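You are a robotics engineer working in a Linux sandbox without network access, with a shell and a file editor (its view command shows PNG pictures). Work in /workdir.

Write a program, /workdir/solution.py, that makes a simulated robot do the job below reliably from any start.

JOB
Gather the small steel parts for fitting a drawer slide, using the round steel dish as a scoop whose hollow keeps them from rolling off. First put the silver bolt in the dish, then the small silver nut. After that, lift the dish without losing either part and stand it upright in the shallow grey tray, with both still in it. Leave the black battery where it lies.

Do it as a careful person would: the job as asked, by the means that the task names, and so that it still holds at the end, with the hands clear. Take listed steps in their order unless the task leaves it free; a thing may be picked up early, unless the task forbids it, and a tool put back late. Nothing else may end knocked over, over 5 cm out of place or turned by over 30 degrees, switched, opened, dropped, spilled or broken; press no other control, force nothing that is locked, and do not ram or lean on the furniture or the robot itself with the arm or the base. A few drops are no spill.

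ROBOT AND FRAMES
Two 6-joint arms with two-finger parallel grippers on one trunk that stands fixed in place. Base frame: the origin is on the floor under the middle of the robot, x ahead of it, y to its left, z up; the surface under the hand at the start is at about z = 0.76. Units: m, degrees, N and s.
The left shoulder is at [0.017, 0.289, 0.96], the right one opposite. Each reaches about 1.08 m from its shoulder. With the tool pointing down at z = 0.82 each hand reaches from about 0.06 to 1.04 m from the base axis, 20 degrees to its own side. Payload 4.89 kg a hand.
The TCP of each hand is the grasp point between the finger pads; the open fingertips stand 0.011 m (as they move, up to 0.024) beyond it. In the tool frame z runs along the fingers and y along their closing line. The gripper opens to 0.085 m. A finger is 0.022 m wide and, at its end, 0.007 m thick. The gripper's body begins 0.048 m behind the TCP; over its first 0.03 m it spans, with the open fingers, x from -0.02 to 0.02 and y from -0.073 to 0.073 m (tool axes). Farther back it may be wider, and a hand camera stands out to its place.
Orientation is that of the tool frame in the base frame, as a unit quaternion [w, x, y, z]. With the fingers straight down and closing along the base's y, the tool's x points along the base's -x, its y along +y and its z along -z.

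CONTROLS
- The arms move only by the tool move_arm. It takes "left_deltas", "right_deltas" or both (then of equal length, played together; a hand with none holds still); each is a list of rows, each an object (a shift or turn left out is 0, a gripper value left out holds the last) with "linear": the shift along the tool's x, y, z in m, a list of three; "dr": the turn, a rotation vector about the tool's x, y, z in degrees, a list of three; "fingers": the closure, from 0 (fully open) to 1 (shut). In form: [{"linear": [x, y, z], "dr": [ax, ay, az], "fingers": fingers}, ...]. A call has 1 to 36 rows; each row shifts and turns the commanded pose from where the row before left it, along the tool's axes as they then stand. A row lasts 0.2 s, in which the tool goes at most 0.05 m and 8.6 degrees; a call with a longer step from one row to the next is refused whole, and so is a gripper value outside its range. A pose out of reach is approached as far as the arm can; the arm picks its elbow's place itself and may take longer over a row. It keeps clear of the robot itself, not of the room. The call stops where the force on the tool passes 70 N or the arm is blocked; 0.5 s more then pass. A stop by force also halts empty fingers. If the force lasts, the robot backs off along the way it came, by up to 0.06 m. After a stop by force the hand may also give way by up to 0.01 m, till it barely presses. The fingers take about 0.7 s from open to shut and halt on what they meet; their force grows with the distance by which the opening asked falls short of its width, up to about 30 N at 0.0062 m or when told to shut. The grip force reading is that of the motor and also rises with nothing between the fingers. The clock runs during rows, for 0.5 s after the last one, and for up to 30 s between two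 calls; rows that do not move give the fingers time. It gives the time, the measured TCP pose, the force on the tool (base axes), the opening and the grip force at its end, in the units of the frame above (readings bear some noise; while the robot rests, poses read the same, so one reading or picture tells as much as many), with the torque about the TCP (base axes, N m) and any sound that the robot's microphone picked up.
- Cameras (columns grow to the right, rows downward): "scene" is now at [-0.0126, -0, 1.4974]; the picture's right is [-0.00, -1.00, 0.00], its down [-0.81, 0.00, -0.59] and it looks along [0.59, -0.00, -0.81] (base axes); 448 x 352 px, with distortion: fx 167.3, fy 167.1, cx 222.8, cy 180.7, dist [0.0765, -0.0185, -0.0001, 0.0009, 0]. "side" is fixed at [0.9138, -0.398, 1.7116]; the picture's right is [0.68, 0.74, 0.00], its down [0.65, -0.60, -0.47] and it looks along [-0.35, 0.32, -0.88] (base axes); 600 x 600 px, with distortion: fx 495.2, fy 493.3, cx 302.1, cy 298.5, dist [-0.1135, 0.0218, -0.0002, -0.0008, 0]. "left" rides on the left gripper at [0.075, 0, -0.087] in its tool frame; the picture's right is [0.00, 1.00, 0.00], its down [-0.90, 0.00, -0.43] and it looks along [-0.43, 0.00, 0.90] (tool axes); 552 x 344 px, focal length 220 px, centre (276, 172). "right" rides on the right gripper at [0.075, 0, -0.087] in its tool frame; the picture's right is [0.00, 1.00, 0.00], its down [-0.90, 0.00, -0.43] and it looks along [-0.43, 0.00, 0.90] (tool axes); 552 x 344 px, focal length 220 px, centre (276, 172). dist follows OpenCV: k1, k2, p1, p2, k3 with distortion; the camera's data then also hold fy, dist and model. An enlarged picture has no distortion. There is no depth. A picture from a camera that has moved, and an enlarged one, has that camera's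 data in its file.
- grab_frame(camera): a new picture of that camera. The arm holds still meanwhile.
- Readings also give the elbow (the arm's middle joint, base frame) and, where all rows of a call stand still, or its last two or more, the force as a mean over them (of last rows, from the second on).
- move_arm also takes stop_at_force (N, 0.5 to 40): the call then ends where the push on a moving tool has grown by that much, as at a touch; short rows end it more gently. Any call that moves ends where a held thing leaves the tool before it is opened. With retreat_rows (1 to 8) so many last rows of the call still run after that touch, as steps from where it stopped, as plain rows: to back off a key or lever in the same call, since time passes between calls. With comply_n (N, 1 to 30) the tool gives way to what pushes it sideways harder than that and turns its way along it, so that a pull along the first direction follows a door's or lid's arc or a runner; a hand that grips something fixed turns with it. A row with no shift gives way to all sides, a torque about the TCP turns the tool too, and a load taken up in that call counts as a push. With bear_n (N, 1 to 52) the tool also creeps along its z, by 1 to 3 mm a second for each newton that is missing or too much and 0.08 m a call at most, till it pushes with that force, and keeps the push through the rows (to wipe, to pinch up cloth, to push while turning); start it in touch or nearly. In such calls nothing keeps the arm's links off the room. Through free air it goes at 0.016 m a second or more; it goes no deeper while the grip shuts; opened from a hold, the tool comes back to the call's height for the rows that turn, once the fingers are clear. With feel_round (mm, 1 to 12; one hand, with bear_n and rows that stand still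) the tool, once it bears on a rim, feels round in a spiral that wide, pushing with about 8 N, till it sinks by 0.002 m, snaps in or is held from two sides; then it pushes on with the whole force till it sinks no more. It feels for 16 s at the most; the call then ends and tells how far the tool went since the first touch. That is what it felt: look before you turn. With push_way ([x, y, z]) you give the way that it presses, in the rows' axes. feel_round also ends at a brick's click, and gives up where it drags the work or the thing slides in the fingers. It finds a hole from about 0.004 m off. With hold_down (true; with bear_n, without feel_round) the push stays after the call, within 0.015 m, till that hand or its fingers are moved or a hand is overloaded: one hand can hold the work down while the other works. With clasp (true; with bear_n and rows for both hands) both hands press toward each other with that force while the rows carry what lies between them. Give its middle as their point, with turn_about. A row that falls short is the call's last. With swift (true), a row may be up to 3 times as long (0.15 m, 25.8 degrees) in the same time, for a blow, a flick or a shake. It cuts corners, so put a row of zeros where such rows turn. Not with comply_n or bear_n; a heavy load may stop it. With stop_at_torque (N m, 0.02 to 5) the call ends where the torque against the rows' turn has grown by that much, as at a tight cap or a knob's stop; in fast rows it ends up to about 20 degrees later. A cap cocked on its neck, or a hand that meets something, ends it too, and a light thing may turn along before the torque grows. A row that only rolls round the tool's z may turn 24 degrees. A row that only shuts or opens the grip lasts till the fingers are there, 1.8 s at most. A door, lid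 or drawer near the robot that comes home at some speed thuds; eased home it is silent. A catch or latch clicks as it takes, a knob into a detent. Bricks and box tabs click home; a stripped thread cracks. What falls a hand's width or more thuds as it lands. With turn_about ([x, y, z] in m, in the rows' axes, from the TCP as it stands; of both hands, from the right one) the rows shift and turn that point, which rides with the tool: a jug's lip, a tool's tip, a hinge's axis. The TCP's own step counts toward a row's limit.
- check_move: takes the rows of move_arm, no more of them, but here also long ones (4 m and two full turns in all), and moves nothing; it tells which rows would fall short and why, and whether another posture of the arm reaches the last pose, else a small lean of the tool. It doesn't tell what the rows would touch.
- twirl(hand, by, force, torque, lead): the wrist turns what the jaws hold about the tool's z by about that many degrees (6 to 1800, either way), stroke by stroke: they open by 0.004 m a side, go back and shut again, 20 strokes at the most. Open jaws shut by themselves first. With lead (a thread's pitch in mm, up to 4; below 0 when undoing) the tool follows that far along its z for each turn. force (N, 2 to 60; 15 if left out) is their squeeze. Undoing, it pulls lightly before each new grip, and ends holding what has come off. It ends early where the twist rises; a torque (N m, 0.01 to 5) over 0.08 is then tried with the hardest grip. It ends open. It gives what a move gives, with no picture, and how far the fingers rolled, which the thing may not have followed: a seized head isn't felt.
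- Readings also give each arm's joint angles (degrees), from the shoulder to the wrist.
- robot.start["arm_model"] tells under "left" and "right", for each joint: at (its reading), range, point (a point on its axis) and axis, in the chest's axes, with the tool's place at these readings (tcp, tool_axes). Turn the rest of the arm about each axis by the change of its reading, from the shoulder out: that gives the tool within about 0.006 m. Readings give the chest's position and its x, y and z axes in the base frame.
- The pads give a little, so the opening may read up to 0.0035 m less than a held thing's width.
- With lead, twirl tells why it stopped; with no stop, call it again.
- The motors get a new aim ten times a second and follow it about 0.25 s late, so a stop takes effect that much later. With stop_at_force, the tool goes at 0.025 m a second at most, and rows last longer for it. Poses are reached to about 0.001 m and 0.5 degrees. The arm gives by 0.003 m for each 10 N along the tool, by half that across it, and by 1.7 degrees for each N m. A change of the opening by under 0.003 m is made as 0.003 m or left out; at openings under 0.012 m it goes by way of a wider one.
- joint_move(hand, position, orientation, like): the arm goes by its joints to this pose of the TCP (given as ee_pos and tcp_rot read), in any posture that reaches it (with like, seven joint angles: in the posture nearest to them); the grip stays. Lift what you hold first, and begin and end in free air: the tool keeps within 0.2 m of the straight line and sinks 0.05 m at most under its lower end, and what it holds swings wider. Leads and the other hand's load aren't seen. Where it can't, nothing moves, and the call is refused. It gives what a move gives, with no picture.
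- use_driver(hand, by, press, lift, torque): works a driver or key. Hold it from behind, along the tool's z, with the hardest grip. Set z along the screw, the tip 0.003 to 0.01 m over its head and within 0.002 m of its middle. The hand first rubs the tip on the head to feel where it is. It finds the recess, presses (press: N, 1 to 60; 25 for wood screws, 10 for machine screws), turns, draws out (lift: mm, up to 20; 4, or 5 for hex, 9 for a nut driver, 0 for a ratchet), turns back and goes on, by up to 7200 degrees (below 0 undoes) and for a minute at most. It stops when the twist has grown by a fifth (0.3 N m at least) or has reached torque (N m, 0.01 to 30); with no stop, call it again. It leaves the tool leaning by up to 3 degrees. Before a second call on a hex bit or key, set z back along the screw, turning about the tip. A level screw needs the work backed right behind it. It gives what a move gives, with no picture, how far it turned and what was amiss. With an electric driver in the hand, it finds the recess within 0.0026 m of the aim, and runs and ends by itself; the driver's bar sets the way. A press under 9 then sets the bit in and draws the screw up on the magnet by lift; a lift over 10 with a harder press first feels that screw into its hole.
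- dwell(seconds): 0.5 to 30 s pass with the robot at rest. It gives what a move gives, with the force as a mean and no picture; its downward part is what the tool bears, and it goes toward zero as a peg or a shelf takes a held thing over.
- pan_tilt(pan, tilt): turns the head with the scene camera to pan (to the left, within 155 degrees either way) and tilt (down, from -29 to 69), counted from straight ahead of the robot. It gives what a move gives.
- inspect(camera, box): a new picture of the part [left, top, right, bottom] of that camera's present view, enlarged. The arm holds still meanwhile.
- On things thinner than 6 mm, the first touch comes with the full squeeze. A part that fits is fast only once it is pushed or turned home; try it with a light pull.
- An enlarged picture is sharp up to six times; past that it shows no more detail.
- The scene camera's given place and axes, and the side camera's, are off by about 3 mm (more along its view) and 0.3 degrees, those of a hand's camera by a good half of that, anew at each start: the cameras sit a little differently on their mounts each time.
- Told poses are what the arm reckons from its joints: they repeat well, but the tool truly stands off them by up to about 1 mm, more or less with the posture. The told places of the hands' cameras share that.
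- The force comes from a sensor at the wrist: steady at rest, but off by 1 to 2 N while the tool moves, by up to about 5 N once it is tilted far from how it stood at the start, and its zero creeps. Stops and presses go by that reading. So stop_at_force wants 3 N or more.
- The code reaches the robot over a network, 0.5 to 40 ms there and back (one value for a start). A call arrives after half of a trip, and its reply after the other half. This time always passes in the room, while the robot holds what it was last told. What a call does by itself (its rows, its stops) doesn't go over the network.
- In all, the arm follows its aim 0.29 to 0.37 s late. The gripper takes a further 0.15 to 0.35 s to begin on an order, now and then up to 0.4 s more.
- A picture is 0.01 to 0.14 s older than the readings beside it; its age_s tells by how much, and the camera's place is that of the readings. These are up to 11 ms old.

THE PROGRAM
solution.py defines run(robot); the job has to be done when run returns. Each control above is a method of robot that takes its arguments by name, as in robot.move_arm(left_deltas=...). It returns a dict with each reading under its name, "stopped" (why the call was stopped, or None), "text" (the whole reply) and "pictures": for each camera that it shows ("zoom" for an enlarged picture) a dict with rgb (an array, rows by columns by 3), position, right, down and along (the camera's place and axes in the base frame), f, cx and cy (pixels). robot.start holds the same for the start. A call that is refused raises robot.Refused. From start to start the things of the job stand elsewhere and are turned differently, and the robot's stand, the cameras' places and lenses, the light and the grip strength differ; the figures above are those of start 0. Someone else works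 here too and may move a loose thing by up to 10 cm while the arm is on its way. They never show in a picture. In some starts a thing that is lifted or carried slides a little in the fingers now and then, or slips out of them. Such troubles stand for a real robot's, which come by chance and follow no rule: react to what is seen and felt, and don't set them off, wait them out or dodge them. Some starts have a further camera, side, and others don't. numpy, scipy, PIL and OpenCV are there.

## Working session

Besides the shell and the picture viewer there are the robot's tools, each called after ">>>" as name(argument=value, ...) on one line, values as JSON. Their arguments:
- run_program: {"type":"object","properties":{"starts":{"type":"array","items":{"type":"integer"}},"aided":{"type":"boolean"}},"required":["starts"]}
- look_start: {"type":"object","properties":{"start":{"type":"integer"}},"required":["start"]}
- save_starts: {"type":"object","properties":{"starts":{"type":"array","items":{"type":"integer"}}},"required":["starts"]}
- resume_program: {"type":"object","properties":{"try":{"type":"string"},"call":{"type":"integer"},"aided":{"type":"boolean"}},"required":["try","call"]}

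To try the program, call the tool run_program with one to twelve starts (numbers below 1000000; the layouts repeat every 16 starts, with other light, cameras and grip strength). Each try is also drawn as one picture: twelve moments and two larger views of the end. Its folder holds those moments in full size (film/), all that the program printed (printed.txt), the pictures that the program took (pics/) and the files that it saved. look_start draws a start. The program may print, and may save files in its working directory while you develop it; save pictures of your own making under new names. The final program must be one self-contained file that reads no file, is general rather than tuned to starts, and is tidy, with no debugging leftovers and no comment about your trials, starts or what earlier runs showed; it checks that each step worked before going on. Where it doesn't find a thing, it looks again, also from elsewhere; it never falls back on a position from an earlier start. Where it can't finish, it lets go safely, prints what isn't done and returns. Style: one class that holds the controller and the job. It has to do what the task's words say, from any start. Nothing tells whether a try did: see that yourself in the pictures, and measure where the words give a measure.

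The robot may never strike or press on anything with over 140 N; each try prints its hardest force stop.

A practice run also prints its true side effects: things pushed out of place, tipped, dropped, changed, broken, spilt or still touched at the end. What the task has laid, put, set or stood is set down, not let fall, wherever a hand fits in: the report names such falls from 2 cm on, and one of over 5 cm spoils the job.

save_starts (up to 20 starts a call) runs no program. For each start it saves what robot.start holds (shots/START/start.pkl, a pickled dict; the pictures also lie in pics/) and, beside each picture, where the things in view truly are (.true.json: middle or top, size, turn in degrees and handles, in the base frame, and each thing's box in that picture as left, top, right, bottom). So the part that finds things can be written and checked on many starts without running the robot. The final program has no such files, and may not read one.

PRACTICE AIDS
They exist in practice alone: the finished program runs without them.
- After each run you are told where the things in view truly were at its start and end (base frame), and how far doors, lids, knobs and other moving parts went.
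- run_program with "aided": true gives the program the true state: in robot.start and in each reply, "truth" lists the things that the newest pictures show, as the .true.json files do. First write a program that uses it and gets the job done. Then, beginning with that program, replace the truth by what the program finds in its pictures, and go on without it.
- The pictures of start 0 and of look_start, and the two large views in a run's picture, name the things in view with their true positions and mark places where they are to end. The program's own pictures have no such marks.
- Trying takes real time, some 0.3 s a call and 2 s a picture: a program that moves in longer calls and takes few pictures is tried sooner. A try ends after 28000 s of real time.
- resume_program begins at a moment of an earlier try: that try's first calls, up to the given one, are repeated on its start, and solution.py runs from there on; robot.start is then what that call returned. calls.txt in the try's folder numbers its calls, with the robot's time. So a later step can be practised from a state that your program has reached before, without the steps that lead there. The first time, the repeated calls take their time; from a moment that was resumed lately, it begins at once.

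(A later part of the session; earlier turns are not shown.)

View /workdir/v/a.png

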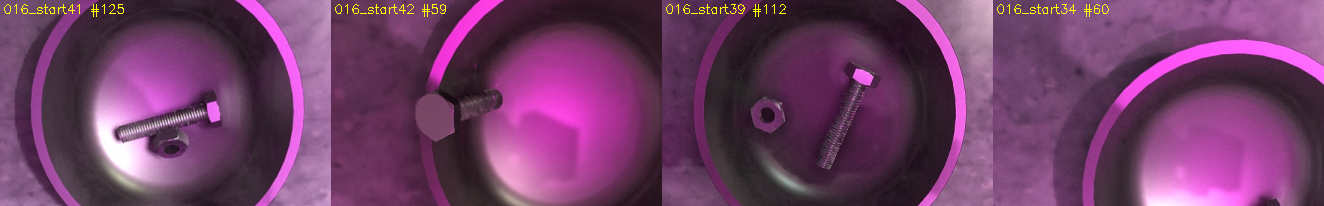

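```bash
cd /workdir; sed -n 1,330p dev/main.py
```

```text
"""Put the bolt and then the nut in the steel dish, and stand the dish in the tray.

Things are found by matching their outlines to hand-camera pictures that are redrawn as plan views.
Places on the bench are complex numbers x + iy. A pose is (x, y, z, yaw, lean about x, lean about y),
in m and degrees; with all three angles at zero the fingers point down and close along the base's y.
"""
from itertools import product

import cv2
import numpy as np
from scipy import fft, ndimage, optimize
from scipy.spatial.transform import Rotation

BENCH = 0.76            # height of the bench top
FLOOR = 0.004           # height of the dish's floor over what it stands on
RIM_HEIGHT = 0.049
RIM_RADIUS = 0.0615     # to the middle of the dish's wall
DISH_SIDE = 0.056       # a dish whose middle is this far from the tray's wall is clear of it
WALL_LEAN = 23.0        # of the dish's wall, outward
TRAY_HALF = (0.098, 0.118)
TRAY_FLOOR = 0.003
TRAY_HEIGHT = 0.022
DISH_LIFT = 0.05        # the carried dish clears the tray's wall even if it slides in the fingers
NEARBY = 0.2            # a part that has slipped or been moved is first looked for within this distance

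FULL_OPENING = 0.085
TIP = 0.024             # nearly shut fingertips stand this far beyond the TCP
TRAVEL = BENCH + 0.12   # TCP height at which an empty hand passes over everything
CAMERA = np.array([0.075, 0.0, -0.087])
CLEAR_ROWS = 200        # rows of a hand's picture that the fingers leave free
CLEAR_AIM = 7.0         # angle between the tool's axis and the middle of those rows
DOWN = np.diag([-1.0, 1.0, -1.0])
PARK = {"left": (0.36, 0.60, 1.12, 0, 0, 0), "right": (0.36, -0.36, 1.15, 0, 0, 0)}
OTHER = {"left": "right", "right": "left"}

PARTS = ("bolt", "nut")
LARGE = ("dish", "tray")
VIEW_HEIGHT = {"dish": 0.28, "tray": 0.40}
PATCH = 0.085 + 0.135j  # half the sides of a piece of the bench that one enlarged picture takes in
RIM_OPENING = 0.026
ASIDE = {"bolt": (0.007j, -0.007j), "nut": (0.012, -0.012, 0.016, -0.016, 0.02, -0.02)}     # of the dish's middle


class Job:
    """The controller of both arms and their cameras, and the steps of the job."""

    def __init__(self, robot):
        self.robot = robot
        self.now = dict(robot.start)
        self.arms = {hand: {key: np.array(value, float) for key, value in model.items()}
                     for hand, model in robot.start["arm_model"].items()}
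        self.forms = self.make_forms()
        self.things = {}        # name: at, yaw, form and level (the height of what it lies on)
        self.doubted = {}       # name: where a look from the side last failed to show it
        self.wall = None        # the side wall's foot: a place on it and its normal toward the bench
        self.hand = "right"
        self.parked = set()
        self.held = None
        self.in_dish = set()

    # ------------------------------------------------------------------ the job

    def run(self):
        """Work until the pictures show the job done, making a fresh start if a step can't be finished."""
        for _ in range(3):
            try:
                self.survey()
                self.work()
                outcome = "Done: the dish stands in the tray with the bolt and the nut in it."
                break
            except (RuntimeError, self.robot.Refused) as trouble:
                left = [f"the {part} in the dish" for part in PARTS if part not in self.in_dish]
                outcome = f"Not done: {', '.join(left + ['the dish in the tray'])} ({trouble})."
            finally:
                self.stand_clear()
        print(outcome)

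    def survey(self):
        """Find the side wall and every thing that hasn't been seen yet."""
        self.take("right")
        self.travel((0.62, -0.30, 1.10, 0, 0, 0), opening=FULL_OPENING)
        self.wall = self.find_wall(self.snap())
        needed = [name for name in LARGE + PARTS if name not in self.things]
        if not self.search(needed, 0.6 - 0.2j, also=[] if "battery" in self.things else ["battery"]):
            raise RuntimeError("not found: " + ", ".join(name for name in needed if name not in self.things))

    def work(self):
        """Each round begins with a look into the dish, and does the first step that isn't done."""
        for _ in range(20):
            self.look_into_dish()
            missing = [part for part in PARTS if part not in self.in_dish]
            if missing:
                if self.pick(missing[0]):
                    self.lay_in_dish(missing[0])
            elif not self.dish_stands_in_tray():
                self.move_dish(self.things["tray"]["at"], BENCH + TRAY_FLOOR)
            else:
                return
        raise RuntimeError("too many attempts failed")

    def look_into_dish(self):
        """Find the dish afresh and, if it stands level, check that the parts put in it are still there."""
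        picture = self.find("dish")
        if not self.in_dish or self.tray_wall_under_dish():
            return
        dish = self.things["dish"]
        level = dish["level"] + FLOOR
        close = self.zoom(picture, dish["at"], 0.055, level)
        for part in sorted(self.in_dish):
            if not self.note(close, part, dish["at"], 0.045, level, least=0.85):
                self.things[part]["at"] = dish["at"]
                if not (self.look_at(part, NEARBY) and self.lies_in_dish(part)):
                    self.in_dish.remove(part)

    def lies_in_dish(self, part):
        return abs(self.things[part]["at"] - self.things["dish"]["at"]) < 0.048

    def dish_stands_in_tray(self):
        """Whether the dish was set down on the tray's floor and is seen clear of all its walls."""
        self.find("tray")
        return self.things["dish"]["level"] > BENCH and self.past_tray_walls().max() < -DISH_SIDE

    def past_tray_walls(self):
        """How far the dish's middle lies beyond the tray's long walls, and beyond its short ones."""
        dish, tray = self.things["dish"], self.things["tray"]
        off = (dish["at"] - tray["at"]) / self.unit(tray["yaw"])
        return np.abs([off.real, off.imag]) - TRAY_HALF

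    def tray_wall_under_dish(self):
        """The direction of the tray's wall that the dish sits on, tilted; 0 if it is clear of them all."""
        past = self.past_tray_walls()
        return self.unit(self.things["tray"]["yaw"] + 90 * (past[0] > past[1])) if abs(past.max()) < DISH_SIDE else 0

    def pick(self, part):
        """Take a part off the bench, or out of the dish if it has fallen in. False if it isn't held afterwards."""
        if not self.look_at(part, NEARBY):
            self.shift_dish(part)
            self.find(part)
        if self.lies_in_dish(part):
            self.things[part]["level"] = self.things["dish"]["level"] + FLOOR
            self.in_dish.add(part)
        hand, grasp, opening = self.plan_grasp(part)
        if self.room("dish", self.place_of(grasp), grasp[3], opening) < 0:
            if part not in self.in_dish:
                self.shift_dish(part)
            return False
        self.take(hand)
        self.travel(self.raised(grasp, grasp[2] + 0.025), opening=opening)
        if not self.still_there(part):
            return False
        self.move(self.raised(grasp, grasp[2] + 0.008), speed=0.05, touch=4)
        self.move(self.raised(grasp, grasp[2] - 0.006), speed=0.012, touch=4)
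        if abs(self.pose()[2] - grasp[2]) > 0.005:
            return False
        self.move(self.raised(self.pose(), self.pose()[2] + 0.0015))
        return self.grip(part, opening)

    def lay_in_dish(self, part):
        """Carry the held part just over the rim, lower it till it touches the dish's floor, and let go."""
        self.in_dish.discard(part)
        for _ in range(4):
            level = self.things["dish"]["level"]
            spot = self.plan_spot(part)
            if not self.carry(self.raised(spot, level + RIM_HEIGHT + TIP + 0.012), keep_off=0.07, speed=0.12):
                return
            if self.still_there("dish"):
                self.move(self.raised(spot, spot[2] + 0.018), speed=0.06)
                self.move(self.raised(spot, spot[2] - 0.006), speed=0.015, touch=3)
                if not self.holds():
                    return
                if self.pose()[2] < spot[2] + 0.015:
                    self.release(max(0.016, self.now[self.hand + "_width"] + 0.008))
                    self.things[part].update(at=self.place_of(spot), level=level + FLOOR)
                    self.in_dish.add(part)
                    return
            self.find("dish")
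            if not self.holds():
                return
        raise RuntimeError(f"the {part} could not be set down in the dish")

    def shift_dish(self, part):
        """Move the dish aside from a part that lies too near it or may be hidden under its rim."""
        self.move_dish(self.plan_free_place(part), BENCH)

    def move_dish(self, at, level):
        """Take the dish by its wall and stand it at this place, or back at its old one if that fails."""
        dish, tilted = self.things["dish"], bool(self.tray_wall_under_dish())
        hand, side, end_side = self.plan_dish_carry(at)
        if not self.take_dish(hand, side, dish["level"] + 0.008 * tilted):
            return
        if self.carry_dish(at, end_side) and (tilted or level == BENCH or self.still_there("tray")):
            if self.lower_dish(at, level, end_side) or tilted and self.holds():
                dish.update(at=at, level=level)
                self.release(RIM_OPENING)
        if self.holds() and self.carry_dish(dish["at"], side):
            self.lower_dish(dish["at"], dish["level"], side)
            self.release(RIM_OPENING)

    def take_dish(self, hand, side, level):
        """Slide the fingers down either face of the dish's wall and shut them. False if they don't hold it."""
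        at = self.things["dish"]["at"]
        self.take(hand)
        self.travel(self.rim_pose(at, level, side, back=0.04), opening=RIM_OPENING)
        if not self.still_there("dish"):
            return False
        blocked = self.move(self.rim_pose(at, level, side), speed=0.02, touch=4)
        if blocked or not self.grip("dish", RIM_OPENING):
            self.withdraw()
        return self.holds()

    def carry_dish(self, at, side):
        return self.carry(self.rim_pose(at, BENCH + DISH_LIFT, side), keep_off=0.15, speed=0.10)

    def lower_dish(self, at, level, side):
        """Lower the held dish till it touches. True if it then stands on this level.

        After an early touch, the rim's size in the picture tells whether the dish has only slid down in the
        fingers or sits on something as high as the tray's wall.
        """
        goal = self.rim_pose(at, level, side)
        self.move(self.raised(goal, goal[2] - 0.006), speed=0.02, touch=4)
        if not self.holds():
            return False
        if self.pose()[2] < goal[2] + 0.005:
            return True
        picture = self.snap()
        low, high = (self.candidates(picture, "dish", at, 0.03, height) for height in (level + 0.002, level + 0.016))
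        return bool(low) and (not high or low[0][0] > high[0][0])

    def stand_clear(self):
        """Set down whatever is still held, where the hand stands, and take the hand away."""
        try:
            if self.holds():
                self.move(self.raised(self.pose(), BENCH + TIP - 0.005), speed=0.02, touch=4)
                self.things[self.held].update(at=self.place_of(self.pose()), level=BENCH)
                self.release(RIM_OPENING)
            self.park(self.hand)
        except (RuntimeError, self.robot.Refused) as trouble:
            print(f"The hand could not be withdrawn ({trouble}).")

    # ------------------------------------------------------------------ planning

    def plan_grasp(self, part):
        """The hand, the pose and the opening that take a part with the most room for the fingers."""
        thing = self.things[part]
        for hand in self.hands_for(thing["at"], self.things["dish"]["at"]):
            options = []
            for (turn, shift), play in product(thing["form"]["grips"], (0.017, 0.009)):
                yaw, opening = self.wrap(thing["yaw"] + turn), thing["form"]["width"] + play
                at = thing["at"] + shift * self.unit(thing["yaw"])
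                cost = self.crowding(part, at, yaw, opening) + 500 * abs(shift) + 0.04 * abs(yaw) - 2000 * play
                options += [(cost + abs(pitch) + 3 * abs(roll), (at, thing["level"], yaw, pitch, roll), opening)
                            for pitch, roll in product((0, -10, 10, -20, 20), (0, -7, 7, -14, 14))]
            for _, option, opening in sorted(options, key=lambda option: option[0]):
                pose = self.tip_pose(*option)
                if self.reaches(hand, pose, self.raised(pose, TRAVEL)):
                    return hand, pose, opening
        raise RuntimeError(f"the {part} is out of reach")

    def plan_spot(self, part):
        """The pose that lays the held part on the dish's floor, leaving room for the other part."""
        dish, now = self.things["dish"], self.pose()[3]
        options = []
        for turn, aside in product(range(-165, 180, 15), ASIDE[part]):
            yaw = self.wrap(now + turn)
            at = dish["at"] + aside * self.unit(yaw)
            cost = self.crowding(part, at, yaw, 0.024) + 300 * abs(aside) + 0.03 * abs(yaw - now) + 0.02 * abs(yaw)
            options += [(cost + abs(pitch), (at, dish["level"] + FLOOR, yaw, pitch, 0))
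                        for pitch in (0, -10, 10, -20, 20)]
        for _, option in sorted(options, key=lambda option: option[0]):
            pose = self.tip_pose(*option)
            if self.reaches(self.hand, pose, self.raised(pose, TRAVEL)):
                return pose
        raise RuntimeError("the dish is out of reach")

    def plan_dish_carry(self, goal):
        """The hand that carries the dish to a place, and its yaw and side of the rim at either end.

        A dish that sits on the tray's wall is taken in line with that wall, where its own wall leans as usual.
        """
        start, under = self.things["dish"]["at"], self.tray_wall_under_dish()
        for hand in self.hands_for(start, goal):
            options = []
            for sign, yaw in product((1, -1), range(-120, 121, 15)):
                outward = 1j * sign * self.unit(yaw)
                hindrance = (500 * abs((outward / under).imag) if under
                             else self.crowding("dish", start + 0.075 * outward, yaw, 0.024))
                for end_yaw in range(-120, 121, 15):
                    wrists = (start + 0.15 * outward, goal + 0.15j * sign * self.unit(end_yaw))
                    cost = (hindrance + sum(500 * (abs(at - self.base_of(hand)) - 0.6) ** 2 for at in wrists)
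                            + 0.1 * abs(yaw - end_yaw) + 0.03 * (abs(yaw) + abs(end_yaw)))
                    options.append((cost, (yaw, sign), (end_yaw, sign)))
            for _, side, end_side in sorted(options)[:200]:
                if self.reaches(hand, self.rim_pose(start, BENCH, side), self.rim_pose(start, BENCH, side, back=0.08),
                                self.rim_pose(goal, BENCH, end_side), self.rim_pose(goal, BENCH, end_side, back=0.08)):
                    return hand, side, end_side
        raise RuntimeError("no hand reaches both the dish and its goal")

    def plan_free_place(self, part):
        """A place near the dish's own, on the open bench, that leaves room round the parts."""
        dish = self.things["dish"]["at"]
        others = np.hstack([self.outline(name) for name in self.things if name not in self.in_dish | {"dish"}])

        def cost(at):
            tight = [0.10 - abs(others - at).min(), 0.14 - abs(self.things[part]["at"] - at),
                     abs(at.real - 0.63) - 0.15, 0.25 - self.off_wall(at) if self.wall else 0]
            return abs(at - dish) + 10 * np.maximum(tight, 0).sum()

        return min((dish + distance * self.unit(angle) for distance in (0.08, 0.12, 0.16, 0.2)
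                    for angle in range(0, 360, 15)), key=cost)

    def plan_view(self, at, height):
        """The hand and the pose from which a place is seen most nearly from above; None if there is none."""
        hands = [self.hand] if self.held else [self.hand, OTHER[self.hand]]
        options = []
        for hand, yaw, pitch, roll in product(hands, (0, -40, 40), (0, 12, 24), (0, -12, 12, -24, 24)):
            pose = self.tip_pose(0, 0, yaw, pitch, roll)
            axes = self.axes_of(pose)
            ray = axes @ [-np.sin(np.radians(CLEAR_AIM)), 0, np.cos(np.radians(CLEAR_AIM))]
            pose[:3] = np.array([at.real, at.imag, BENCH]) - height * ray - axes @ CAMERA
            options.append((pitch + abs(roll) + 0.7 * abs(yaw) + 20 * (hand != self.hand), hand, pose))
        for _, hand, pose in sorted(options, key=lambda option: option[0]):
            if pose[2] > TRAVEL - 0.01 and self.reaches(hand, pose):
                return hand, pose
        return None

    def hands_for(self, *places):
        return sorted(OTHER, key=lambda hand: max(abs(at - self.base_of(hand)) for at in places))

    def outline(self, name):
```

```bash
cd /workdir; sed -n 330,620p dev/main.py
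```

```text
    def outline(self, name):
        thing = self.things[name]
        return thing["at"] + thing["form"]["outline"] * self.unit(thing["yaw"])

    def room(self, name, at, yaw, opening):
        """Gap between a thing and fingers that stand at this place; they are wider at the height of the rim."""
        local = (self.outline(name) - at) / self.unit(yaw)
        half = (0.018, opening / 2 + 0.022) if name == "dish" else (0.011, opening / 2 + 0.008)
        return np.maximum(abs(local.real) - half[0], abs(local.imag) - half[1]).min()

    def crowding(self, target, at, yaw, opening):
        """A cost for fingers that stand close to anything but their target."""
        return 6000 * max(0, 0.008 - min(self.room(name, at, yaw, opening) for name in self.things if name != target))

    def detour(self, start, goal, keep_off):
        """A place to pass so that a load isn't carried over the battery; None if the straight way will do."""
        if "battery" not in self.things or abs(goal - start) < 0.05:
            return None
        ahead = (goal - start) / abs(goal - start)
        local = (self.things["battery"]["at"] - start) / ahead
        if not 0 < local.real < abs(goal - start) or abs(local.imag) > keep_off - 0.02:
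            return None
        passes = [start + (local + 1j * sign * keep_off) * ahead for sign in (1, -1)]
        return min(passes, key=lambda at: abs(at - start) + abs(goal - at) + 10 * max(0, 0.48 - at.real))

    # ------------------------------------------------------------------ poses and reach

    @staticmethod
    def unit(angle):
        return np.exp(1j * np.radians(angle))

    @staticmethod
    def wrap(angle):
        return (angle + 180) % 360 - 180

    @staticmethod
    def place_of(pose):
        return complex(pose[0], pose[1])

    @staticmethod
    def raised(pose, height):
        return np.array([pose[0], pose[1], height, *pose[3:]])

    @staticmethod
    def axes_of(pose):
        lean = cv2.Rodrigues(np.radians([pose[4], pose[5], 0.0]))[0]
        return lean @ cv2.Rodrigues(np.radians([0.0, 0.0, pose[3]]))[0] @ DOWN

    def pose(self, hand=None):
        hand = hand or self.hand
        axes = Rotation.from_quat(np.roll(self.now[hand + "_tcp_rot"], -1)).as_matrix()
        lean = np.cross([0, 0, -1], axes[:, 2]) / np.sinc(np.arccos(min(1, -axes[2, 2])) / np.pi)
        upright = cv2.Rodrigues(-lean)[0] @ axes @ DOWN
        angles = np.degrees([np.arctan2(upright[1, 0], upright[0, 0]), lean[0], lean[1]])
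        return np.concatenate([self.now[hand + "_ee_pos"], angles])

    def tip_pose(self, at, level, yaw, pitch, roll):
        """Fingertips on a surface; pitch points them ahead (of the camera), roll to the left."""
        lean = (roll - 1j * pitch) * self.unit(yaw)
        pose = np.array([at.real, at.imag, level, yaw, lean.real, lean.imag])
        pose[:3] -= (TIP - 0.005) * self.axes_of(pose)[:, 2]
        pose[2] += 0.005 + 0.011 * np.sin(np.radians(abs(pitch))) + 0.023 * np.sin(np.radians(abs(roll)))
        return pose

    def rim_pose(self, at, level, side, back=-0.004):
        """Fingers along the wall of a dish that stands at this place, one inside and one outside."""
        yaw, sign = side
        rim = at + RIM_RADIUS * 1j * sign * self.unit(yaw)
        lean = -sign * WALL_LEAN * self.unit(yaw)
        pose = np.array([rim.real, rim.imag, level + RIM_HEIGHT, yaw, lean.real, lean.imag])
        pose[:3] -= back * self.axes_of(pose)[:, 2]
        return pose

    def base_of(self, hand):
        return self.place_of(self.arms[hand]["point"][0])

    def chain(self, hand, joints):
        """Points and axes of an arm's joints, and the tool's place and axes, at these joint angles."""
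        arm = self.arms[hand]
        turn, shift = np.transpose(self.now["chest axes"]), np.array(self.now["chest position"])
        points, axes = [], []
        for point, axis, angle in zip(arm["point"], arm["axis"], np.radians(joints - arm["at"])):
            points.append(turn @ point + shift)
            axes.append(turn @ axis)
            step = cv2.Rodrigues(axis * angle)[0]
            turn, shift = turn @ step, shift + turn @ (point - step @ point)
        return np.array(points), np.array(axes), turn @ arm["tcp"] + shift, turn @ arm["tool_axes"].T

    def links(self, hand, pose):
        """Balls (x, y, z, radius) round the elbow, wrist and hand at this pose; None if it is out of reach."""
        arm = self.arms[hand]
        low, high = (arm["range"] + np.outer([5, 5, 0, 13, 5, 5, 10], [1, -1])).T
        joints, goal = arm["at"].copy(), self.axes_of(pose)
        for _ in range(30):
            points, axes, tcp, tool = self.chain(hand, joints)
            miss = np.concatenate([pose[:3] - tcp, cv2.Rodrigues(goal @ tool.T)[0].ravel()])
            if np.linalg.norm(miss) < 0.001:
                hand_points = tcp + np.array([[0, 0, -0.24], [0, 0, -0.12], CAMERA, [0, 0.03, -0.04],
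                                              [0, -0.03, -0.04]]) @ tool.T
                radii = [0.07, 0.07, 0.06, 0.06, 0.045, 0.035, 0.03, 0.03]
                return np.column_stack([np.vstack([points[3:6], hand_points]), radii])
            jacobian = np.hstack([np.cross(axes, tcp - points), axes]).T
            step = jacobian.T @ np.linalg.solve(jacobian @ jacobian.T + 1e-4 * np.eye(6), miss)
            joints = np.clip(joints + np.degrees(step) * min(1, 0.5 / np.abs(step).max()), low, high)
        return None

    def reaches(self, hand, *poses):
        """Whether the arm gets to all these poses, clear of the trunk, the side wall and the other, parked arm."""
        other = self.links(OTHER[hand], np.array(PARK[OTHER[hand]]))
        for pose in poses:
            across = np.angle(self.place_of(pose) - self.base_of(hand), deg=True) * (1 if hand == "right" else -1)
            balls = self.links(hand, pose) if abs(pose[3]) < 150 and across < 58 else None
            if balls is None:
                return False
            gaps = np.linalg.norm(balls[:, None, :3] - other[:, :3], axis=2) - balls[:, 3:] - other[:, 3]
            if gaps.min() < 0.05:
                return False
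            if self.wall and (self.off_wall(balls[:, 0] + 1j * balls[:, 1]) < balls[:, 3] - 0.01).any():
                return False
        return True

    def off_wall(self, at):
        foot, normal = self.wall
        return ((at - foot) / normal).real

    # ------------------------------------------------------------------ moving

    def call(self, control, **arguments):
        reply = getattr(self.robot, control)(**arguments)
        self.now.update(reply)
        return reply

    def move(self, *poses, speed=0.2, opening=None, touch=None):
        """Go straight through these poses. Gives the reason if the move was stopped."""
        path = [self.pose()]
        for goal in poses:
            way = np.asarray(goal) - path[-1]
            angle = abs(way[3]) + np.hypot(way[4], way[5])
            count = int(max(np.linalg.norm(way[:3]) / (0.2 * speed), angle / min(8, 50 * speed + 2))) + 1
            path += list(path[-1] + np.outer(np.arange(1, count + 1) / count, way))
        rows = []
        for before, after in zip(path, path[1:]):
            axes = self.axes_of(before)
            rows.append({"linear": (axes.T @ (after[:3] - before[:3])).tolist(),
                         "dr": np.degrees(cv2.Rodrigues(axes.T @ self.axes_of(after))[0].ravel()).tolist()})
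        if opening is not None:
            rows[0]["fingers"] = 1 - opening / FULL_OPENING
        options = {"stop_at_force": touch} if touch else {}
        self.parked.discard(self.hand)
        for first in range(0, len(rows), 36):
            stopped = self.call("move_arm", **{self.hand + "_deltas": rows[first:first + 36]}, **options)["stopped"]
            if stopped:
                return stopped
        if np.linalg.norm(self.pose()[:3] - path[-1][:3]) > 0.015:
            raise RuntimeError(f"the {self.hand} arm fell short of its goal")
        return None

    def travel(self, goal, opening=None):
        """Move through free air, over everything on the bench."""
        now, goal = self.pose(), np.asarray(goal, float)
        poses = [goal]
        if abs(self.place_of(goal) - self.place_of(now)) > 0.01 or abs(goal[3] - now[3]) > 10:
            poses = [self.raised(pose, TRAVEL) for pose in (now, goal) if pose[2] < TRAVEL - 0.005] + poses
        stopped = self.move(*poses, opening=None if self.held else opening)
        if stopped and (not self.held or self.holds()):
            raise RuntimeError(f"the {self.hand} hand met something")

    def carry(self, goal, keep_off, speed):
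        """Lift the held thing to the goal's height and carry it there. False if it was lost on the way."""
        now = self.pose()
        poses = [self.raised(now, max(now[2], goal[2])), goal]
        start, end = self.place_of(now), self.place_of(goal)
        past = self.detour(start, end, keep_off)
        if past is not None:
            share = abs(past - start) / (abs(past - start) + abs(end - past))
            between = np.array([past.real, past.imag, *(poses[0] + share * (goal - poses[0]))[2:]])
            if self.reaches(self.hand, between):
                poses.insert(1, between)
        stopped = self.move(*poses, speed=speed)
        if not self.holds():
            return False
        if stopped:
            raise RuntimeError(f"the {self.held} met something")
        return True

    def take(self, hand):
        """Work with this hand from now on, with the other one out of its way."""
        self.park(OTHER[hand])
        self.hand = hand

    def park(self, hand):
        if hand not in self.parked:
            self.hand = hand
            self.travel(PARK[hand], opening=FULL_OPENING)
            self.parked.add(hand)

    def set_opening(self, opening):
        self.call("move_arm", **{self.hand + "_deltas": [{"fingers": 1 - opening / FULL_OPENING}]})

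    def grip(self, name, opening):
        """Shut the fingers; open them again unless their gap is that of the thing."""
        self.set_opening(0)
        if abs(self.now[self.hand + "_width"] - self.things[name]["form"]["width"]) < 0.004:
            self.held = name
        else:
            self.set_opening(opening)
        return self.held is not None

    def holds(self):
        """Whether the thing is still in the fingers. If not, it is to be looked for under the hand."""
        if self.held and self.now[self.hand + "_width"] < 0.0015:
            self.things[self.held].update(at=self.place_of(self.pose()), level=BENCH)
            self.held = None
            self.withdraw()
        return self.held is not None

    def release(self, opening):
        self.set_opening(opening)
        self.held = None
        self.withdraw()

    def withdraw(self):
        """Draw the fingers back along themselves, up to the travelling height."""
        pose = self.pose()
        axis = self.axes_of(pose)[:, 2]
        pose[:3] += axis * max(0, TRAVEL - pose[2]) / axis[2]
        self.move(pose, speed=0.1)

    # ------------------------------------------------------------------ looking

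    def snap(self):
        picture = self.call("grab_frame", camera=self.hand)["pictures"][self.hand]
        return dict(picture, opening=self.now[self.hand + "_width"])

    def zoom(self, picture, at, half, level=BENCH):
        """An enlarged picture round a place; half is half a square's side, or complex for an oblong."""
        pixels = self.corners_in(picture, at, half, level)
        size = np.array(picture["rgb"].shape[1::-1])
        first, last = np.clip(pixels.min(0), 0, size - 20), np.clip(pixels.max(0), 20, size)
        box = [int(value) for value in (*first, *np.maximum(last, first + 20))]
        return dict(picture, **self.call("inspect", camera=self.hand, box=box)["pictures"]["zoom"])

    def corners_in(self, picture, at, half, level=BENCH):
        half = half if isinstance(half, complex) else complex(half, half)
        corners = at + np.array([half, -half, half.conjugate(), -half.conjugate()])
        points = np.column_stack([corners.real, corners.imag, np.full(4, level)])
        seen = (points - picture["position"]) @ self.projection(picture).T
        return seen[:, :2] / np.maximum(seen[:, 2:], 0.01)

    def view(self, at, height):
        """A picture of a place from above; None if no hand gets there."""
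        plan = self.plan_view(at, height)
        if plan is None:
            return None
        self.take(plan[0])
        self.travel(plan[1], opening=FULL_OPENING)
        return self.snap()

    def examine(self, name, at, level=BENCH):
        """Look at a place from above and note the thing if it is there. Gives the picture if so."""
        picture = self.view(at, VIEW_HEIGHT.get(name, 0.24))
        if picture is None:
            return None
        if name in LARGE:
            found = self.note(picture, name, at, 0.15, level)
        else:
            found = self.note(self.zoom(picture, at, 0.05), name, at, 0.03, level)
        return picture if found else None

    def look_at(self, name, within=np.inf):
        """Measure a thing's place afresh from above, searching if it has gone. Gives the picture, or None."""
        for _ in range(4):
            thing = self.things[name]
            picture = self.examine(name, thing["at"], thing["level"])
            if picture and abs(self.things[name]["at"] - thing["at"]) < 0.02:
                return picture
            if not picture and not self.search([name], thing["at"], within):
                break
        return None

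    def find(self, name):
        picture = self.look_at(name)
        if not picture:
            raise RuntimeError(f"the {name} could not be found")
        return picture

    def still_there(self, name):
        """Whether the hand's camera, from where it stands, shows a thing at its noted place.

        If it didn't before, and the thing was then found there from above, that finding holds.
        """
```

```bash
cd /workdir; sed -n 620,900p dev/main.py; cat dev/debug.py; cat dev/mk.sh; cat dev/ev.py
```

```text
        """
        thing, picture = self.things[name], self.snap()
        if name not in LARGE:
            picture = self.zoom(picture, thing["at"], 0.04)
        least = 0.3 if name == "tray" else 0.45       # the held dish hides much of the tray
        for share, seen in self.match(picture, thing["form"], thing["at"], 0.006, thing["level"], yaw=thing["yaw"]):
            if share > least and abs(seen["at"] - thing["at"]) < (0.02 if name == "tray" else 0.012):
                return True
        before, self.doubted[name] = self.doubted.get(name, np.inf), thing["at"]
        return abs(before - thing["at"]) < 0.004

    def search(self, names, around, within=np.inf, also=()):
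        """Go over the bench patch by patch, nearest first, and once more from other places if need be."""
        missing = [*names, *also]
        for height, offset in ((0.38, 0), (0.30, 0.065 + 0.11j)):
            patches = [complex(x, y) - offset for x in np.arange(0.36, 1.05, 0.13) for y in np.arange(-0.55, 0.7, 0.22)]
            patches = [at for at in patches if abs(at - around) < within]
            patches = [at for at in patches if not self.wall or self.off_wall(at) > -0.08]
            patches.sort(key=lambda at: abs(at - around))
            while patches and missing:
                picture = self.view(patches[0], height)
                shown = [patches[0]] + [at for at in patches[1:] if picture and self.shows(picture, at)]
                patches = [at for at in patches if at not in shown]
                for name, at in self.leads(picture, shown, missing) if picture else ():
                    if name in missing and self.examine(name, at):
                        missing.remove(name)
            missing = [name for name in missing if name in names]
        return not missing

    def shows(self, picture, at):
        """Whether a patch lies in the part of the picture that is free and seen steeply enough."""
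        pixels = self.corners_in(picture, at, PATCH)
        return (abs(pixels[:, 0] - picture["cx"]) < 180).all() and (abs(pixels[:, 1] - CLEAR_ROWS / 2) < 110).all()

    def leads(self, picture, patches, names):
        """The places in a picture that are worth a closer look for these things, the likeliest first."""
        enlarged = [self.zoom(picture, at, PATCH) for at in patches] if set(names) - set(LARGE) else []
        leads = [(share, name, seen["at"]) for name in names for source in ([picture] if name in LARGE else enlarged)
                 for share, seen in self.candidates(source, name) if share > 0.75]
        return [lead[1:] for lead in sorted(leads, key=lambda lead: -lead[0])]

    def note(self, picture, name, near, reach, level, least=1.0):
        """Note where a thing is, if the picture shows it well enough."""
        for share, seen in self.candidates(picture, name, near, reach, level):
            if share > least:
                self.things[name] = seen
                return True
        return False

    def candidates(self, picture, name, near=None, reach=None, level=BENCH):
        """Matches of a thing's forms, best first, without those that another thing explains."""
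        forms = self.forms[name] if name in self.things else self.forms[name][:1]
        found = [match for form in forms for match in self.match(picture, form, near, reach, level, count=3)]
        if name == "bolt" and len(forms) > 1:       # a bolt on its head looks much like the nut
            for rival, nut in self.match(picture, self.forms["nut"][0], near, reach, level, count=3):
                found = [(share, seen) for share, seen in found if share > rival or abs(seen["at"] - nut["at"]) > 0.007]
        if name == "nut":                           # so do the ends of the bolt and of the battery
            for other in {"bolt", "battery"} & set(self.things):
                rival = self.things[other]
                half = abs(rival["form"]["outline"]).max() - 0.003
                axis = rival["at"] + np.linspace(-half, half, 27) * self.unit(rival["yaw"])
                found = [(share, seen) for share, seen in found if share > 1.3 or abs(axis - seen["at"]).min() > 0.007]
        return sorted(found, key=lambda match: -match[0])

    # ------------------------------------------------------------------ picture analysis

    @staticmethod
    def make_forms():
        """The forms that each thing shows from above: as it lies and, for the parts, as they may land after a fall.

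        Edges are rows of points, doubled normals and heights; the normals are weighted, below zero where no edge
        should be. A match counts from the score "least" on. A grip is a turn and a shift along the thing, and
        "width" is the gap between the fingers that hold it.
        """
        def line(start, end, height, weight=1.0):
            count = int(abs(end - start) / 0.0005) + 1
            points = start + (end - start) * (np.arange(count) + 0.5) / count
            normal = -weight * ((end - start) / abs(end - start)) ** 2
            return np.array([points, np.full(count, normal), np.full(count, height)])

        def across(x, half, height, weight=1.0):
            return line(x - 1j * half, x + 1j * half, height, weight)

        def polygon(corners, height, weight=1.0):
            return np.hstack([line(start, end, height, weight) for start, end in zip(corners, np.roll(corners, -1))])

        def oblong(x, y, height, weight=1.0):
            return polygon(x * np.array([1, -1, -1, 1]) + 1j * y * np.array([1, 1, -1, -1]), height, weight)

        def ring(radius, height, weight=1.0):
            normals = np.exp(1j * np.arange(0, 2 * np.pi, 0.0005 / radius))
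            return np.array([radius * normals, weight * normals ** 2, np.full(len(normals), height)])

        def hexagon(radius, height):
            return polygon(radius * np.exp(1j * np.pi / 3 * np.arange(6)), height)

        def form(*layers, grid, period, turns, least, grips=(), width=None):
            layers = [np.hstack(edges) for edges in layers]
            for layer in layers:
                layer[1] /= abs(layer[1]).sum() * len(layers)
            return {"layers": layers, "outline": layers[0][0][::4], "grid": grid, "least": least,
                    "yaws": np.linspace(0, period, turns, endpoint=False), "grips": grips, "width": width}

        flat = [hexagon(0.0096, 0.007), ring(0.0042, 0.007, 2), ring(0.0063, 0.007, -1)]
        beyond = [line(x + 1j * y, 1.5 * x + 1j * y, 0.010, -1) for x in (-0.012, 0.012) for y in (-0.004, 0.004)]
        on_edge = [oblong(0.0095, 0.004, 0.010), oblong(0.0045, 0.004, 0.016, 2), *beyond]
        shank = [line(-0.029 + 1j * y, 0.0225 + 1j * y, 0.008) for y in (-0.005, 0.005)]
        ends = [across(-0.029, 0.004, 0.008, 2), across(0.0225, 0.009, 0.013, 2), across(0.029, 0.009, 0.013, 2)]
        thread = [across(x, 0.0045, 0.011) for x in np.arange(-0.028, 0.021, 0.001)]
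        on_head = [hexagon(0.0098, 0.006), ring(0.0043, 0.058, 1.5)]
        cell = [line(-0.025 + 1j * y, 0.025 + 1j * y, 0.007) for y in (-0.007, 0.007)]
        bands = [across(x, 0.005, 0.011, 3) for x in (-0.024, 0.013, 0.024)]
        rim = [ring(0.0645, RIM_HEIGHT), ring(0.060, RIM_HEIGHT)]
        walls = [oblong(*TRAY_HALF, TRAY_HEIGHT - 0.001), oblong(*TRAY_HALF, TRAY_FLOOR - 0.001)]
        by_flats = [(turn, 0) for turn in range(0, 360, 60)]
        by_sides = [*product((0, 180), (0, -0.008, 0.008))]
        return {
            "nut": [form(flat, grid=0.0005, period=60, turns=4, least=0.38, grips=by_flats, width=0.016),
                    form(on_edge, grid=0.0005, period=180, turns=12, least=0.385, grips=by_sides[::3], width=0.008)],
            "bolt": [form(shank + ends, thread, grid=0.0012, period=360, turns=60, least=0.34, grips=by_sides,
                          width=0.0095),
                     form(on_head, grid=0.0005, period=60, turns=4, least=0.42, grips=by_flats, width=0.0165)],
            "battery": [form(cell + bands, grid=0.001, period=360, turns=60, least=0.57)],
            "dish": [form(rim, grid=0.0012, period=360, turns=1, least=0.36, width=0.007)],
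            "tray": [form(walls, grid=0.002, period=180, turns=90, least=0.42)],
        }

    @staticmethod
    def projection(picture):
        lens = np.array([[picture["f"], 0, picture["cx"] - 0.5], [0, picture["f"], picture["cy"] - 0.5], [0, 0, 1]])
        return lens @ np.array([picture["right"], picture["down"], picture["along"]])

    @staticmethod
    def past_fingers(picture):
        """1 where a picture shows the bench and 0 where it shows the gripper."""
        row, column = np.indices(picture["rgb"].shape[:2])
        aside, down = abs(column - picture["cx"]) / picture["f"], (row - picture["cy"]) / picture["f"]
        inner = 4.1 * picture["opening"]
        below = down - np.interp(picture["opening"], [0.04, FULL_OPENING], [0.07, 0.115])
        fingers = (below > 0) & (aside > inner - 0.025) & (aside < inner + 0.1 + 1.3 * below)
        return np.float32(~fingers & (down < 0.6))

    def plan_image(self, picture, first, last, grid, height):
        """The picture's log brightness redrawn on a level plane (columns along x), and where it is valid."""
        x, y, z = picture["position"]
        warp = self.projection(picture) @ [[grid, 0, first.real - x], [0, grid, first.imag - y], [0, 0, height - z]]
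        size = (int((last - first).real / grid) + 1, int((last - first).imag / grid) + 1)
        image = np.log(np.asarray(picture["rgb"], np.float32) + 10)
        shrink = grid * picture["f"] / (z - height)
        if shrink > 1.2:
            image = cv2.GaussianBlur(image, (0, 0), 0.4 * shrink)
        plan = cv2.warpPerspective(image, warp, size, flags=cv2.INTER_CUBIC | cv2.WARP_INVERSE_MAP,
                                   borderMode=cv2.BORDER_REPLICATE)
        valid = cv2.warpPerspective(self.past_fingers(picture), warp, size,
                                    flags=cv2.INTER_NEAREST | cv2.WARP_INVERSE_MAP)
        return plan, cv2.erode(valid, np.ones((5, 5), np.uint8))

    @staticmethod
    def edge_field(image, valid, smooth, floor, window):
        """Doubled direction of the gradient; its length nears 1 where an edge stands out from its surroundings."""
        image = np.atleast_3d(image)
        gradient = np.atleast_3d(cv2.Scharr(image, cv2.CV_32F, 1, 0) + 1j * cv2.Scharr(image, cv2.CV_32F, 0, 1)) / 32
        doubled = ndimage.gaussian_filter((gradient ** 2).sum(2), smooth)
        power = ndimage.gaussian_filter((abs(gradient) ** 2).sum(2), smooth)
        usual = cv2.blur(np.log(power + 1e-6) * valid, (window, window)) / (cv2.blur(valid, (window, window)) + 1e-3)
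        return valid * doubled / (power + floor * np.exp(usual))

    def fields_for(self, picture, form, first, last, height):
        """An edge field for each layer of a form: one for its outline and, for the bolt, one for its thread."""
        if len(form["layers"]) == 1:
            plan, valid = self.plan_image(picture, first, last, form["grid"], height)
            return [self.edge_field(cv2.GaussianBlur(plan, (0, 0), 0.5), valid, 0, 6, 61)]
        # A thread shows fine ridges across the shank and, seen coarsely, streaks along it.
        plan, valid = self.plan_image(picture, first, last, form["grid"] / 3, height)
        grey = plan.mean(2)
        edges = self.edge_field(cv2.GaussianBlur(plan, (0, 0), 1.2), valid, 0, 6, 151)
        ridges = self.edge_field(grey - cv2.GaussianBlur(grey, (0, 0), 1.2), valid, 1.5, 1.5, 151)
        streaks = self.edge_field(cv2.GaussianBlur(grey, (0, 0), 2), valid, 2, 3, 151)
        return [ndimage.gaussian_filter(field, 1)[::3, ::3] for field in (edges, ridges - 0.5 * streaks)]

    def region(self, picture, height, near, reach):
        """Two corners of the part of the bench that a picture shows, within reach of a place if one is given."""
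        rows, columns = picture["rgb"].shape[:2]
        rays = np.linalg.solve(self.projection(picture), [[0, columns, 0, columns], [0, 0, rows, rows], [1] * 4]).T
        x, y, z = picture["position"]
        ground = [x, y] + rays[:, :2] * (height - z) / np.minimum(rays[:, 2:], -0.3)
        low, high = np.maximum(ground.min(0), [0.2, -0.8]), np.minimum(ground.max(0), [1.2, 0.8])
        if near is not None:
            low = np.maximum(low, [near.real - reach, near.imag - reach])
            high = np.minimum(high, [near.real + reach, near.imag + reach])
        return complex(*low), complex(*high)

    def match(self, picture, form, near=None, reach=None, level=BENCH, count=1, yaw=None):
        """The likeliest places of a form in a picture, each with its score as a share of the least that counts."""
        grid, radius = form["grid"], 1.2 * abs(form["outline"]).max()
        height = level + np.median(form["layers"][0][2].real)
        first, last = self.region(picture, height, near, reach and reach + radius)
        if min((last - first).real, (last - first).imag) < radius:
            return []
        fields = self.fields_for(picture, form, first, last, height)
        eye, eye_height = self.place_of(picture["position"]), picture["position"][2]

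        def drawn(at, yaw):
            """Each layer's points, in cells from this place, and normals, as the camera sees them on the plan."""
            turn = self.unit(yaw)
            return [(((at + points * turn - eye) * (eye_height - height) / (eye_height - level - heights.real)
                      + eye - at) / grid, normals * turn ** 2) for points, normals, heights in form["layers"]]

        def unpack(guess):
            return first + grid * complex(guess[0], guess[1]), np.degrees(guess[2] * grid / radius)

        def misfit(guess):
            edges = [ndimage.map_coordinates(field, [points.imag + guess[1], points.real + guess[0]], order=1)
                     * np.conj(normals) for field, (points, normals) in zip(fields, drawn(*unpack(guess)))]
            return -np.concatenate(edges).real.sum()

        yaws = form["yaws"] if yaw is None else [yaw]
        middle = (first + last) / 2 if near is None else near
        scores, best = self.correlate(fields, [drawn(middle, yaw) for yaw in yaws], int(radius / grid))
        if near is not None:
            row, column = np.indices(scores.shape)
            scores[abs(first + grid * (column + 1j * row) - near) > reach] = -1
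        found = []
        while len(found) < count and scores.max() > 0:
            row, column = np.unravel_index(scores.argmax(), scores.shape)
            guess = np.array([column, row, np.radians(yaws[best[row, column]]) * radius / grid])
            fit = optimize.minimize(misfit, guess, method="Nelder-Mead", options={
                "initial_simplex": guess + np.eye(4, 3, -1), "xatol": 0.1, "fatol": 1e-3})
            at, yaw = unpack(fit.x)
            found.append((-fit.fun / form["least"], {"at": at, "yaw": yaw, "form": form, "level": level}))
            cv2.circle(scores, (int(column), int(row)), int(radius / grid), -1, -1)
        return found

    @staticmethod
    def correlate(fields, drawings, margin):
        """For each cell of the fields: the best score that any drawing has there, and which drawing that is."""
        rows, columns = fields[0].shape
        size = [fft.next_fast_len(length + margin) for length in (rows, columns)]
        spectra = [fft.fft2(ndimage.gaussian_filter(field, 0.8), size) for field in fields]
        scores, best = np.full((rows, columns), -1, np.float32), np.zeros((rows, columns), int)
        for number, drawing in enumerate(drawings):
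            total = 0
            for spectrum, (points, normals) in zip(spectra, drawing):
                cells, kernel = np.round(points), np.zeros(size, np.complex64)
                np.add.at(kernel, (cells.imag.astype(int) % size[0], cells.real.astype(int) % size[1]), normals)
                total = total + spectrum * np.conj(fft.fft2(kernel))
            score = fft.ifft2(total).real[:rows, :columns]
            best[score > scores] = number
            scores = np.maximum(scores, score).astype(np.float32)
        return scores, best

    def find_wall(self, picture):
        """The foot of the wall on the right: the nearest long straight edge with a darker far side."""
        grid, first = 0.002, complex(picture["position"][0] - 0.08, -0.85)
        plan, valid = self.plan_image(picture, first, first + 0.34 + 0.35j, grid, BENCH)
        rise = np.gradient(cv2.GaussianBlur(plan.mean(2), (0, 0), 1), axis=0) * valid
        row, column = np.indices(rise.shape)
        slopes = np.linspace(-0.25, 0.25, 41)
        profiles = np.array([np.percentile(ndimage.map_coordinates(rise, [row + slope * column, column], order=1),
                                           30, axis=1) for slope in slopes])
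        best = profiles.max(1).argmax()
        edges = np.flatnonzero(profiles[best] > 0.02)
        if not len(edges):
            return None
        return first + 1j * grid * (edges[-1] - 1), np.exp(1j * (np.arctan(slopes[best]) + np.pi / 2))


def run(robot):
    Job(robot).run()


# ---- development wrapper
import traceback, time as _time, json as _json
_log = open('log.txt', 'w')
def L(*a):
    print(*a, file=_log, flush=True)
def _f(v):
    if isinstance(v, (complex, np.complexfloating)): return '(%.4f,%.4f)' % (v.real, v.imag)
    if isinstance(v, (float, np.floating)): return '%.3f' % v
    if isinstance(v, np.ndarray): return '[' + ' '.join(('%.4f' if i < 3 else '%.0f') % x for i, x in enumerate(v.ravel()[:8])) + ']'
        if 'rgb' in v: return 'pic#%s' % v.get('n')
        if 'layers' in v: return v['tag']
        if 'form' in v: return '%s %s %.0f' % (v['form']['tag'], _f(v['at']), v['yaw'])
        return '{' + ','.join(f'{k}:{_f(x)}' for k, x in v.items()) + '}'
    if isinstance(v, (list, tuple)): return '(' + ', '.join(_f(x) for x in v) + ')'
    return str(v)
_depth = [0]; _n = [0]; _truth = {}
_mf = Job.make_forms
def _mf2():
    F = _mf()
    for k, fs in F.items():
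        for i, f in enumerate(fs): f['tag'] = k if i == 0 else 'edge' if k == 'nut' else 'head'
    return F
Job.make_forms = staticmethod(_mf2)
def _wrap(name, enter=False):
    f = getattr(Job, name)
    def g(self, *a, **k):
        if enter: L('  ' * _depth[0] + '>', name, _f(a), _f(k) if k else '', 't=%.1f' % self.now['t']); _depth[0] += 1
        try: r = f(self, *a, **k)
        except Exception as e:
            if enter: L('  ' * _depth[0] + 'EXC', repr(e))
            raise
        finally:
            if enter: _depth[0] -= 1
        if not enter: L('  ' * _depth[0] + name, _f(a), '->', _f(r)[:170])
        elif r is not None: L('  ' * _depth[0] + '<', name, _f(r))
        return r
    setattr(Job, name, g)
for _name in dir(Job):
    if _name in ('survey', 'look_into_dish', 'pick', 'lay_in_dish', 'move_dish', 'lower_dish', 'dish_stands_in_tray', 'search', 'look_at', 'stand_clear', 'shift_dish', 'stand_dish'): _wrap(_name, True)
    if _name in ('match', 'still_there', 'find_wall', 'plan_dish_carry', 'fit_rim', 'detour', 'plan_free_place', 'measure_rim'): _wrap(_name)
_call = Job.call
def _call2(self, control, **k):
    r = _call(self, control, **k); _n[0] += 1
    for p in r.get('pictures', {}).values(): p['n'] = _n[0]
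    if control == 'move_arm':
        h = self.hand; rows = k[h + '_deltas']
        snd = [l[:80] for l in r['text'].split('\n') if 'sound' in l.lower() or 'thud' in l.lower() or 'heard' in l.lower()]
        L('  ' * _depth[0] + '#%d t=%.1f' % (_n[0], r['t']), h[0], len(rows), 'rows', _f(self.pose()), 'w', r[h + '_width'], 'F', r[h + '_force'], (r['stopped'] or '')[:75], *snd)
    for t in r.get('truth', []):
        if 'centre' in t and 'tilt' in t:
            v = (t['centre'], t['yaw'], t['tilt'])
            if _truth.get(t['name']) != v: L('  ' * _depth[0] + '   TRUE', t['name'], *v)
            _truth[t['name']] = v
    return r
Job.call = _call2
_mlog = open('matches.jsonl', 'w')
_match = Job.match
def _match2(self, picture, form, near=None, reach=None, level=BENCH, count=1, yaw=None):
    r = _match(self, picture, form, near, reach, level, count, yaw)
    print(_json.dumps(dict(n=picture['n'], name=form['tag'], near=None if near is None else [near.real, near.imag], reach=reach, level=level, yaw=yaw, opening=picture.get('opening'), held=self.held,
        who=[f.name for f in traceback.extract_stack() if f.name in ('still_there', 'examine', 'leads', 'look_into_dish')][-1:], res=[(float(s), t['at'].real, t['at'].imag, float(t['yaw'])) for s, t in r], truth=_truth)), file=_mlog, flush=True)
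    return r
Job.match = _match2
def run(robot):
    t0 = _time.process_time()
    Job(robot).run()
    L('cpu', _time.process_time() - t0)
#!/bin/sh
cd /workdir; cat dev/main.py dev/debug.py $@ > solution.py; python3 -m py_compile solution.py
import sys, glob, re
for run in sorted(glob.glob('/workdir/runs/%s_start*' % sys.argv[1]), key=lambda r: int(r.split('start')[-1])):
    out = []; cur = ''
    for l in open(run + '/log.txt'):
        m = re.match(r'\s*> (\w+) \((.*?)[\),]', l)
        if m and m[1] in ('pick', 'lay_in_dish', 'carry_dish', 'search', 'shift_dish', 'move_dish'): out.append({'pick': 'P', 'lay_in_dish': 'L', 'carry_dish': 'C', 'search': 's', 'shift_dish': 'SHIFT', 'move_dish': 'M'}[m[1]] + ':' + m[2].strip('(')[:4])
        if 'left the tool' in l: out.append('SLIP' + re.search(r'#\d+', l)[0])
        if 'still_there' in l and 'False' in l: out.append('gone:' + re.search(r'\((\w+)', l)[1])
        if '< lower_dish False' in l: out.append('NOTDOWN')
        if 'EXC' in l and l.startswith('  EXC'): out.append(l.strip()[4:60])
        if 'thud' in l: out.append('thud')
        if 'INJECT' in l: out.append('[' + l.strip() + ']')
    print(run.split('/')[-1], ' '.join(out))
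```

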